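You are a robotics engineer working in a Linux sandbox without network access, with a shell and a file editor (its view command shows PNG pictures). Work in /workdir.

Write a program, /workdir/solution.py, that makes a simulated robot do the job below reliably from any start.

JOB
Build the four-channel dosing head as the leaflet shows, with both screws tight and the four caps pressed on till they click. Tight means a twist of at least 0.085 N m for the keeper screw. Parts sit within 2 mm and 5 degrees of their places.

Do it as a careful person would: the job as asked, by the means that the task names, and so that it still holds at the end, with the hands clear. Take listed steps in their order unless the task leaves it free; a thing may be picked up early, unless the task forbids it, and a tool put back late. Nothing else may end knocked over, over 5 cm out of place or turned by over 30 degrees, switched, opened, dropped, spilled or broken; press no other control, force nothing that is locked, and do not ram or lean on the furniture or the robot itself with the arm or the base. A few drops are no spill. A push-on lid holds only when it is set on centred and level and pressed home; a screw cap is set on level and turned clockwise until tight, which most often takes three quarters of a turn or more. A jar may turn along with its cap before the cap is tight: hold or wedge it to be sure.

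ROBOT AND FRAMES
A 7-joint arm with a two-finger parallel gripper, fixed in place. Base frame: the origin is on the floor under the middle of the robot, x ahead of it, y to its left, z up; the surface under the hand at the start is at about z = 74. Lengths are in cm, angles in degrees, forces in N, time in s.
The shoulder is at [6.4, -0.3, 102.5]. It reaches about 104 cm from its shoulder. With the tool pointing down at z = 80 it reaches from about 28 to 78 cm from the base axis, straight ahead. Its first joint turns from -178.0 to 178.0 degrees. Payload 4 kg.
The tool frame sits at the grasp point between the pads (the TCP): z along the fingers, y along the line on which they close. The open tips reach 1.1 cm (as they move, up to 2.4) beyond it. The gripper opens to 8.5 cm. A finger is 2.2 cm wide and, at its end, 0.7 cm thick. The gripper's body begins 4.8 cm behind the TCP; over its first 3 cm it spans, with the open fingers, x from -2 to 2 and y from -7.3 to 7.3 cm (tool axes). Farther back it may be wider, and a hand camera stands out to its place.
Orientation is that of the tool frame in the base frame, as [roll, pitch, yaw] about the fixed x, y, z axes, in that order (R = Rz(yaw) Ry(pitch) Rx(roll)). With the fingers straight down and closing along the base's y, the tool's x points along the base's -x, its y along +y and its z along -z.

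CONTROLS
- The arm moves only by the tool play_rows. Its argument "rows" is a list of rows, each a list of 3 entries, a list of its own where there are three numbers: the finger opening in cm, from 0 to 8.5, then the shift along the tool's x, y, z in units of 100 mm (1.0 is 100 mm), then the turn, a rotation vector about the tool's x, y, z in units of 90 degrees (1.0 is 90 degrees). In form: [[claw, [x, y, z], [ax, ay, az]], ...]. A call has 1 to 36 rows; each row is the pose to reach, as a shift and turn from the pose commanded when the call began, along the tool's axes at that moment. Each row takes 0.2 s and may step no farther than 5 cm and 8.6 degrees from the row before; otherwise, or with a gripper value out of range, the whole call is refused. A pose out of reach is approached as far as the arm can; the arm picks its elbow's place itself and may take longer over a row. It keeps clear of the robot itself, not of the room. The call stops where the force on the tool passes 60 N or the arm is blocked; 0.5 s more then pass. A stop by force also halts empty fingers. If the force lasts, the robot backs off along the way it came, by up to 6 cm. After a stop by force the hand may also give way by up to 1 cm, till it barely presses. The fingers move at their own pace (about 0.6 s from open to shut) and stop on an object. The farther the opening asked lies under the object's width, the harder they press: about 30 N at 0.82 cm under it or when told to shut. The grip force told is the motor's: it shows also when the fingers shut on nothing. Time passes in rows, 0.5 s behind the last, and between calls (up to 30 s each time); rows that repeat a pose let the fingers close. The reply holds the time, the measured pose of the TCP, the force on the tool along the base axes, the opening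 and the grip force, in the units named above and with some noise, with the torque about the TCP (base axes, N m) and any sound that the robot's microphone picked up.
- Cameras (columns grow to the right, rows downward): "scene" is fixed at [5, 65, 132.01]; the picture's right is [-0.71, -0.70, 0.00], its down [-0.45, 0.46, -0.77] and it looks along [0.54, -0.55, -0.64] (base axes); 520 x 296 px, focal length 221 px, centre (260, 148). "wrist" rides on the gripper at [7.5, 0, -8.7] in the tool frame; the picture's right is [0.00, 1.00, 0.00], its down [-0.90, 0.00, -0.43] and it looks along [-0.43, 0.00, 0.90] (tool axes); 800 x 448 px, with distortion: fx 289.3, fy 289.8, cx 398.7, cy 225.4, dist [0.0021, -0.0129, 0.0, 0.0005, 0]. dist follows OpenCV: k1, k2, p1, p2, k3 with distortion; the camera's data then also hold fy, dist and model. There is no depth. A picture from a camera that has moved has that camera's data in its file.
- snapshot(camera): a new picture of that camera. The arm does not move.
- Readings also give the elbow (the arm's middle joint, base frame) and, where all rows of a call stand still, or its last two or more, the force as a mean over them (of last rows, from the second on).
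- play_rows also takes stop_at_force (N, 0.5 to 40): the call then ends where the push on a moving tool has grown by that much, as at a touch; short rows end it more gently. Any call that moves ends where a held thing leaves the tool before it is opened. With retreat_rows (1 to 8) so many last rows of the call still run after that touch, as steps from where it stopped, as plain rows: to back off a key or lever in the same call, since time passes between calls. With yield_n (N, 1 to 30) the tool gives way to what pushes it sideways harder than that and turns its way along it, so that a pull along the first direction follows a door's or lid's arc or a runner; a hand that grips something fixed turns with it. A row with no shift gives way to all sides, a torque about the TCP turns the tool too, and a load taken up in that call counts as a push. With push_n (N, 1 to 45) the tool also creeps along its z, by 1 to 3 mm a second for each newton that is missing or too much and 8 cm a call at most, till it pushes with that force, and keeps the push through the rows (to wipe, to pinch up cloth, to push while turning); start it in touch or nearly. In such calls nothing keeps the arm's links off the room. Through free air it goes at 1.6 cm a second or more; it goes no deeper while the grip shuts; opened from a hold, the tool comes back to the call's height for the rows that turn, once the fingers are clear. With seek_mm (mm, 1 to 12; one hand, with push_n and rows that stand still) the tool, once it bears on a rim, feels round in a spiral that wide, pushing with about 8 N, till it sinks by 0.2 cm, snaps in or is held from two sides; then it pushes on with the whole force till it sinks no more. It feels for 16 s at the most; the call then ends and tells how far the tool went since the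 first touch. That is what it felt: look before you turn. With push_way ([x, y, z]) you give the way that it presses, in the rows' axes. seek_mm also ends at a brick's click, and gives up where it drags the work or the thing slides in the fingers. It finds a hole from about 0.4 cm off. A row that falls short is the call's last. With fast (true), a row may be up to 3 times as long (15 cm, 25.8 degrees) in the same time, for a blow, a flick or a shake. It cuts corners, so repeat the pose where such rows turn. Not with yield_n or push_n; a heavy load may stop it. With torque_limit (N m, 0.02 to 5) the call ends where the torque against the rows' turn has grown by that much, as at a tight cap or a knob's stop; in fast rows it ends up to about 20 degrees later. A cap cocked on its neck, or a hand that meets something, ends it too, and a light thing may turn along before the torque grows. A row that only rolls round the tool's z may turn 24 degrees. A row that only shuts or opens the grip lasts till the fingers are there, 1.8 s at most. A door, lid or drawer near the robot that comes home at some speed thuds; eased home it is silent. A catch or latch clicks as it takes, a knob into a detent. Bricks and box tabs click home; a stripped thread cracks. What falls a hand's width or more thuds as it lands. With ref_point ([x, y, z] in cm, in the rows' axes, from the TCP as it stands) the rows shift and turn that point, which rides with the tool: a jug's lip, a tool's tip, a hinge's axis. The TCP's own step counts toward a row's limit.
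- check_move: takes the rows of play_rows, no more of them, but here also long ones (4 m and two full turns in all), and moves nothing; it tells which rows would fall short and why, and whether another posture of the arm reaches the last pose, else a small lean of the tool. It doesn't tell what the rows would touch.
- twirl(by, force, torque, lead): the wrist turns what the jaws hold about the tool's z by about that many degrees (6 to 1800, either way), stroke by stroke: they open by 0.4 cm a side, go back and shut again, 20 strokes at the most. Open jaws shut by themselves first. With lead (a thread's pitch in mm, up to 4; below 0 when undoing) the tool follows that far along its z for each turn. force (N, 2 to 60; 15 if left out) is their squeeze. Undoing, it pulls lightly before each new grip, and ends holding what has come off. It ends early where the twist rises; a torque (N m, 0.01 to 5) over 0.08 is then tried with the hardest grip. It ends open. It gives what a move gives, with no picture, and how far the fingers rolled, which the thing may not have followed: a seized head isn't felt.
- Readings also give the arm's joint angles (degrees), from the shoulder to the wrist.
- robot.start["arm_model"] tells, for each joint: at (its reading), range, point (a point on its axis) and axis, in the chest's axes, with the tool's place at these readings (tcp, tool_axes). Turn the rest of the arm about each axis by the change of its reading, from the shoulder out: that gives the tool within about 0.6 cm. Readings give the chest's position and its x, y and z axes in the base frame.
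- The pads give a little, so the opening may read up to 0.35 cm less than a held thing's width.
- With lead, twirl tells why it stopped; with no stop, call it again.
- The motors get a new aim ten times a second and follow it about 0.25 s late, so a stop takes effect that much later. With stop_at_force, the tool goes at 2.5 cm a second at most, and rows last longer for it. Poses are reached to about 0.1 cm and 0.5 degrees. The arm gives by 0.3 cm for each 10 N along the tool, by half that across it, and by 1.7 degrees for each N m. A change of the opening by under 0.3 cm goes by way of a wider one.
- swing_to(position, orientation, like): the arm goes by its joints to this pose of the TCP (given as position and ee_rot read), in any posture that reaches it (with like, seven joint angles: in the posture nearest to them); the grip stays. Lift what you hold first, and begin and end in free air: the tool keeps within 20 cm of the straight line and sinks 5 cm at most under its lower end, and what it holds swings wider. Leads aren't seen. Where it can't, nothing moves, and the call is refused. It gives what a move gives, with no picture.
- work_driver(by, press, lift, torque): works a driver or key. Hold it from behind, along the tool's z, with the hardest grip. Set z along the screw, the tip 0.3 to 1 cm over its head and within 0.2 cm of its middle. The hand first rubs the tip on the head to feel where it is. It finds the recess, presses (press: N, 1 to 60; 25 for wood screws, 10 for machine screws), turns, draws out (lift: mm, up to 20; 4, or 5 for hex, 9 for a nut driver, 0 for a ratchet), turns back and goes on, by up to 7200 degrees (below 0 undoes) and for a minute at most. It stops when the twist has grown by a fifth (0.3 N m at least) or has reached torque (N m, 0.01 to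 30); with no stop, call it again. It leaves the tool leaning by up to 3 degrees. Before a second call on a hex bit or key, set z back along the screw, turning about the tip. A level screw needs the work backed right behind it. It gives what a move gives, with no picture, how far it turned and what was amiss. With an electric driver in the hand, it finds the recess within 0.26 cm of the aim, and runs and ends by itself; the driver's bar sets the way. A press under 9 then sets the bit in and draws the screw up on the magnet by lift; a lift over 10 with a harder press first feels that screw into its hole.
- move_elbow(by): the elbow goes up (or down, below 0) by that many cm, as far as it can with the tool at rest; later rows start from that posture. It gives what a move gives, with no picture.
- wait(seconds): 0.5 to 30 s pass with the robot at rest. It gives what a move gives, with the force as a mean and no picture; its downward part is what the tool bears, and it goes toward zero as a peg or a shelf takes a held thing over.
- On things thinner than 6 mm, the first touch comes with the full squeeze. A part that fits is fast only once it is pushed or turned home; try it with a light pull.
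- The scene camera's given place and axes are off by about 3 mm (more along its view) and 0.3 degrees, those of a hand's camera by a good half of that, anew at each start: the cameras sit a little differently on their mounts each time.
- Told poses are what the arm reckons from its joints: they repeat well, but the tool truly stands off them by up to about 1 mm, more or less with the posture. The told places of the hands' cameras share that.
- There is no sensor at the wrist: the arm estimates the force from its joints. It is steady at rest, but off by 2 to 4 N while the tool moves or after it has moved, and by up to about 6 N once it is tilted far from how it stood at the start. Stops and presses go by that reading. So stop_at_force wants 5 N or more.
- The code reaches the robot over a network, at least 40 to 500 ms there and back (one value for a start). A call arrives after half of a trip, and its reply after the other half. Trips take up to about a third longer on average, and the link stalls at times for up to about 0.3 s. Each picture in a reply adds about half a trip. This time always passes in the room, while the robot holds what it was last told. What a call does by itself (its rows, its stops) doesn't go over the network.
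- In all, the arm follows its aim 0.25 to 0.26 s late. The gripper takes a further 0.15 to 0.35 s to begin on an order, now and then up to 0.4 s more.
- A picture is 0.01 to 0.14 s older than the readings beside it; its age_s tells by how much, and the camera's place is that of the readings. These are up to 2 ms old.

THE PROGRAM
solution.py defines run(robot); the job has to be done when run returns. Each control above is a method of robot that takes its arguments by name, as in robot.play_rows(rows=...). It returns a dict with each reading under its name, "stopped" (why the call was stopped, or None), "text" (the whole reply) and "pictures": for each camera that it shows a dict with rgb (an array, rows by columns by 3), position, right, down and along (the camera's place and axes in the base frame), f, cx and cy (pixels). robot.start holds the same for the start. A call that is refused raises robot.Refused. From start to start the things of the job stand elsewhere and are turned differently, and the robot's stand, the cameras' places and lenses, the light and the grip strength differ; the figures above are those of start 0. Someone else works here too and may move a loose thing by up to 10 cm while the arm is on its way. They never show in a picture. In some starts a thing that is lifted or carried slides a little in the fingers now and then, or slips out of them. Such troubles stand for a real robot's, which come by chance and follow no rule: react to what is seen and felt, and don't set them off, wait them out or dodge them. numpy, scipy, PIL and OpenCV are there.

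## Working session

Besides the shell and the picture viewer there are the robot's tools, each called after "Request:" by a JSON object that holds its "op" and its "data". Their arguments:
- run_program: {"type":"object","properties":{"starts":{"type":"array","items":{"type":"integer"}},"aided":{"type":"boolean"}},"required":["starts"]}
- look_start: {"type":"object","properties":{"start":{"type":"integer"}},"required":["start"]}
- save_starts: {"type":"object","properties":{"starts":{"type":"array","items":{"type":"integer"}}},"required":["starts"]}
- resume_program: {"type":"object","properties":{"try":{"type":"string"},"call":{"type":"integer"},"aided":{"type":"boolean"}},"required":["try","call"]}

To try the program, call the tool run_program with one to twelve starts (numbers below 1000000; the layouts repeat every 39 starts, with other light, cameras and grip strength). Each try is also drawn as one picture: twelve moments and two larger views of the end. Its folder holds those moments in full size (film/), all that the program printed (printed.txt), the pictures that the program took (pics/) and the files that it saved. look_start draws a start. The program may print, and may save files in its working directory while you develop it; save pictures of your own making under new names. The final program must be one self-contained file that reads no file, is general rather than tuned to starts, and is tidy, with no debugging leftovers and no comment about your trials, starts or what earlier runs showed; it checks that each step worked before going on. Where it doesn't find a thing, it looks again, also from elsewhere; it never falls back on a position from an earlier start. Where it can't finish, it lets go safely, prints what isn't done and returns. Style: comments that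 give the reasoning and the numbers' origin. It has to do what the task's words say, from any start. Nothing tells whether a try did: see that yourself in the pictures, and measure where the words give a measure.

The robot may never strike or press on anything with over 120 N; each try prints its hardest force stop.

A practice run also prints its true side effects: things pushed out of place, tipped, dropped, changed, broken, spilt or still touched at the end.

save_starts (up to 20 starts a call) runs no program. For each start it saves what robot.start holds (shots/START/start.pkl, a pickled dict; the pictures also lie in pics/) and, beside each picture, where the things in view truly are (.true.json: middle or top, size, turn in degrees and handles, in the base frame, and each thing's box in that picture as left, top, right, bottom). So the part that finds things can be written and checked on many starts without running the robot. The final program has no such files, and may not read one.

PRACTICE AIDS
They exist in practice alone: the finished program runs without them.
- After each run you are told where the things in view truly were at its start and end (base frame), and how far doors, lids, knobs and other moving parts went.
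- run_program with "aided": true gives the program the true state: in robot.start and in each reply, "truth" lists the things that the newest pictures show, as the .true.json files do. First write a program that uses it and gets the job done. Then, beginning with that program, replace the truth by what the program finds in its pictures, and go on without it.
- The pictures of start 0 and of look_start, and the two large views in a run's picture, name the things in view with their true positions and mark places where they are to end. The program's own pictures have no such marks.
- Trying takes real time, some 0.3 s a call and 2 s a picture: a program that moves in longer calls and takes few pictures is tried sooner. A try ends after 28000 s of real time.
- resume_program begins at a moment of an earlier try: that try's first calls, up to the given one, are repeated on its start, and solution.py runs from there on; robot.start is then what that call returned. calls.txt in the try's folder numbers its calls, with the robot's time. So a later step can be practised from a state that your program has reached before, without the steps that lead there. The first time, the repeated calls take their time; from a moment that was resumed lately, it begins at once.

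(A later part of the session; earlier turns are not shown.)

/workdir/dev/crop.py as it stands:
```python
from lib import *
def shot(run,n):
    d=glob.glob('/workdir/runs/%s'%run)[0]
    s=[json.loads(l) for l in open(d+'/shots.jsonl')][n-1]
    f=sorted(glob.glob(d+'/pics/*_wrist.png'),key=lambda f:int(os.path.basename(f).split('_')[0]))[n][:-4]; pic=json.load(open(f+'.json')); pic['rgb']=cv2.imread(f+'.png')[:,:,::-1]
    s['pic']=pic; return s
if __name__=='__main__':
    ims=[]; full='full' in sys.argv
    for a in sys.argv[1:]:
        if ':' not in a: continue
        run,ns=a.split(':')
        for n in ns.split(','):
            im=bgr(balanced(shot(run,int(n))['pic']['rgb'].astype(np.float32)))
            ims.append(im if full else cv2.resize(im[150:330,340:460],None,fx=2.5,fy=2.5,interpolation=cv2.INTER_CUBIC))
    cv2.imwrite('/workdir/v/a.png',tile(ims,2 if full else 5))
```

```bash
cd /workdir; (timeout 500 python dev/t9.py barrel plunger driver 2>&1 || (cd dev; timeout 500 python t9.py barrel plunger driver)) | tail -30
```

```text
_start0 blue barrel 2.1s q 0.89 err [ 0.13 -0.    0.09] tilt 119.0 115 119 False
_start0 blue plunger 2.7s q 0.61 err [-0.05  0.04  0.16] tilt 86.0 100 87 False
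_start0 yellow plunger 1.9s q 0.79 err [0.1  0.07 0.34] tilt 76.0 72 75 False
_start0 yellow barrel 1.9s q 0.74 err [0.05 0.03 0.14] tilt 87.0 72 80 False
_start0 hex driver 2.6s q 0.77 err [-0.01  0.02  0.19] tilt 90.0 100 91 False
start12 blue barrel 1.8s q 0.92 err [0.11 0.09 0.39] tilt 87.0 86 85 False
start12 yellow barrel 2.0s q 0.78 err [0.16 0.1  0.47] tilt 98.0 100 100 False
start12 yellow plunger 2.1s q 0.85 err [0.17 0.06 0.4 ] tilt 85.0 86 86 False
start12 blue plunger 1.9s q 0.71 err [ 0.2  -0.1  -0.19] tilt 86.0 100 98 False
start12 hex driver 2.8s q 0.73 err [0.2  0.01 0.35] tilt 119.0 130 121 False
start25 blue plunger 1.9s q 0.73 err [-0.02  0.07  0.35] tilt 86.0 100 91 False
start25 yellow barrel 1.9s q 0.91 err [0.03 0.   0.14] tilt 87.0 86 87 False
start25 yellow plunger 1.9s q 0.86 err [-0.06  0.08  0.21] tilt 85.0 86 86 False
start25 blue barrel 2.0s q 0.89 err [ 0.04 -0.01  0.12] tilt 87.0 86 86 False
_start6 blue plunger 2.4s q 0.71 err [0.07 0.04 0.17] tilt 86.0 86 87 False
_start6 yellow barrel 1.9s q 0.88 err [0.09 0.06 0.15] tilt 87.0 100 90 False
_start6 yellow plunger 2.3s q 0.73 err [0.   0.07 0.27] tilt 85.0 86 87 False
_start6 blue barrel 1.8s q 0.87 err [ 0.08  0.01 -0.08] tilt 87.0 72 79 False
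_start6 hex driver 2.3s q 0.86 err [ 0.03 -0.03  0.03] tilt 85.0 100 84 False
```

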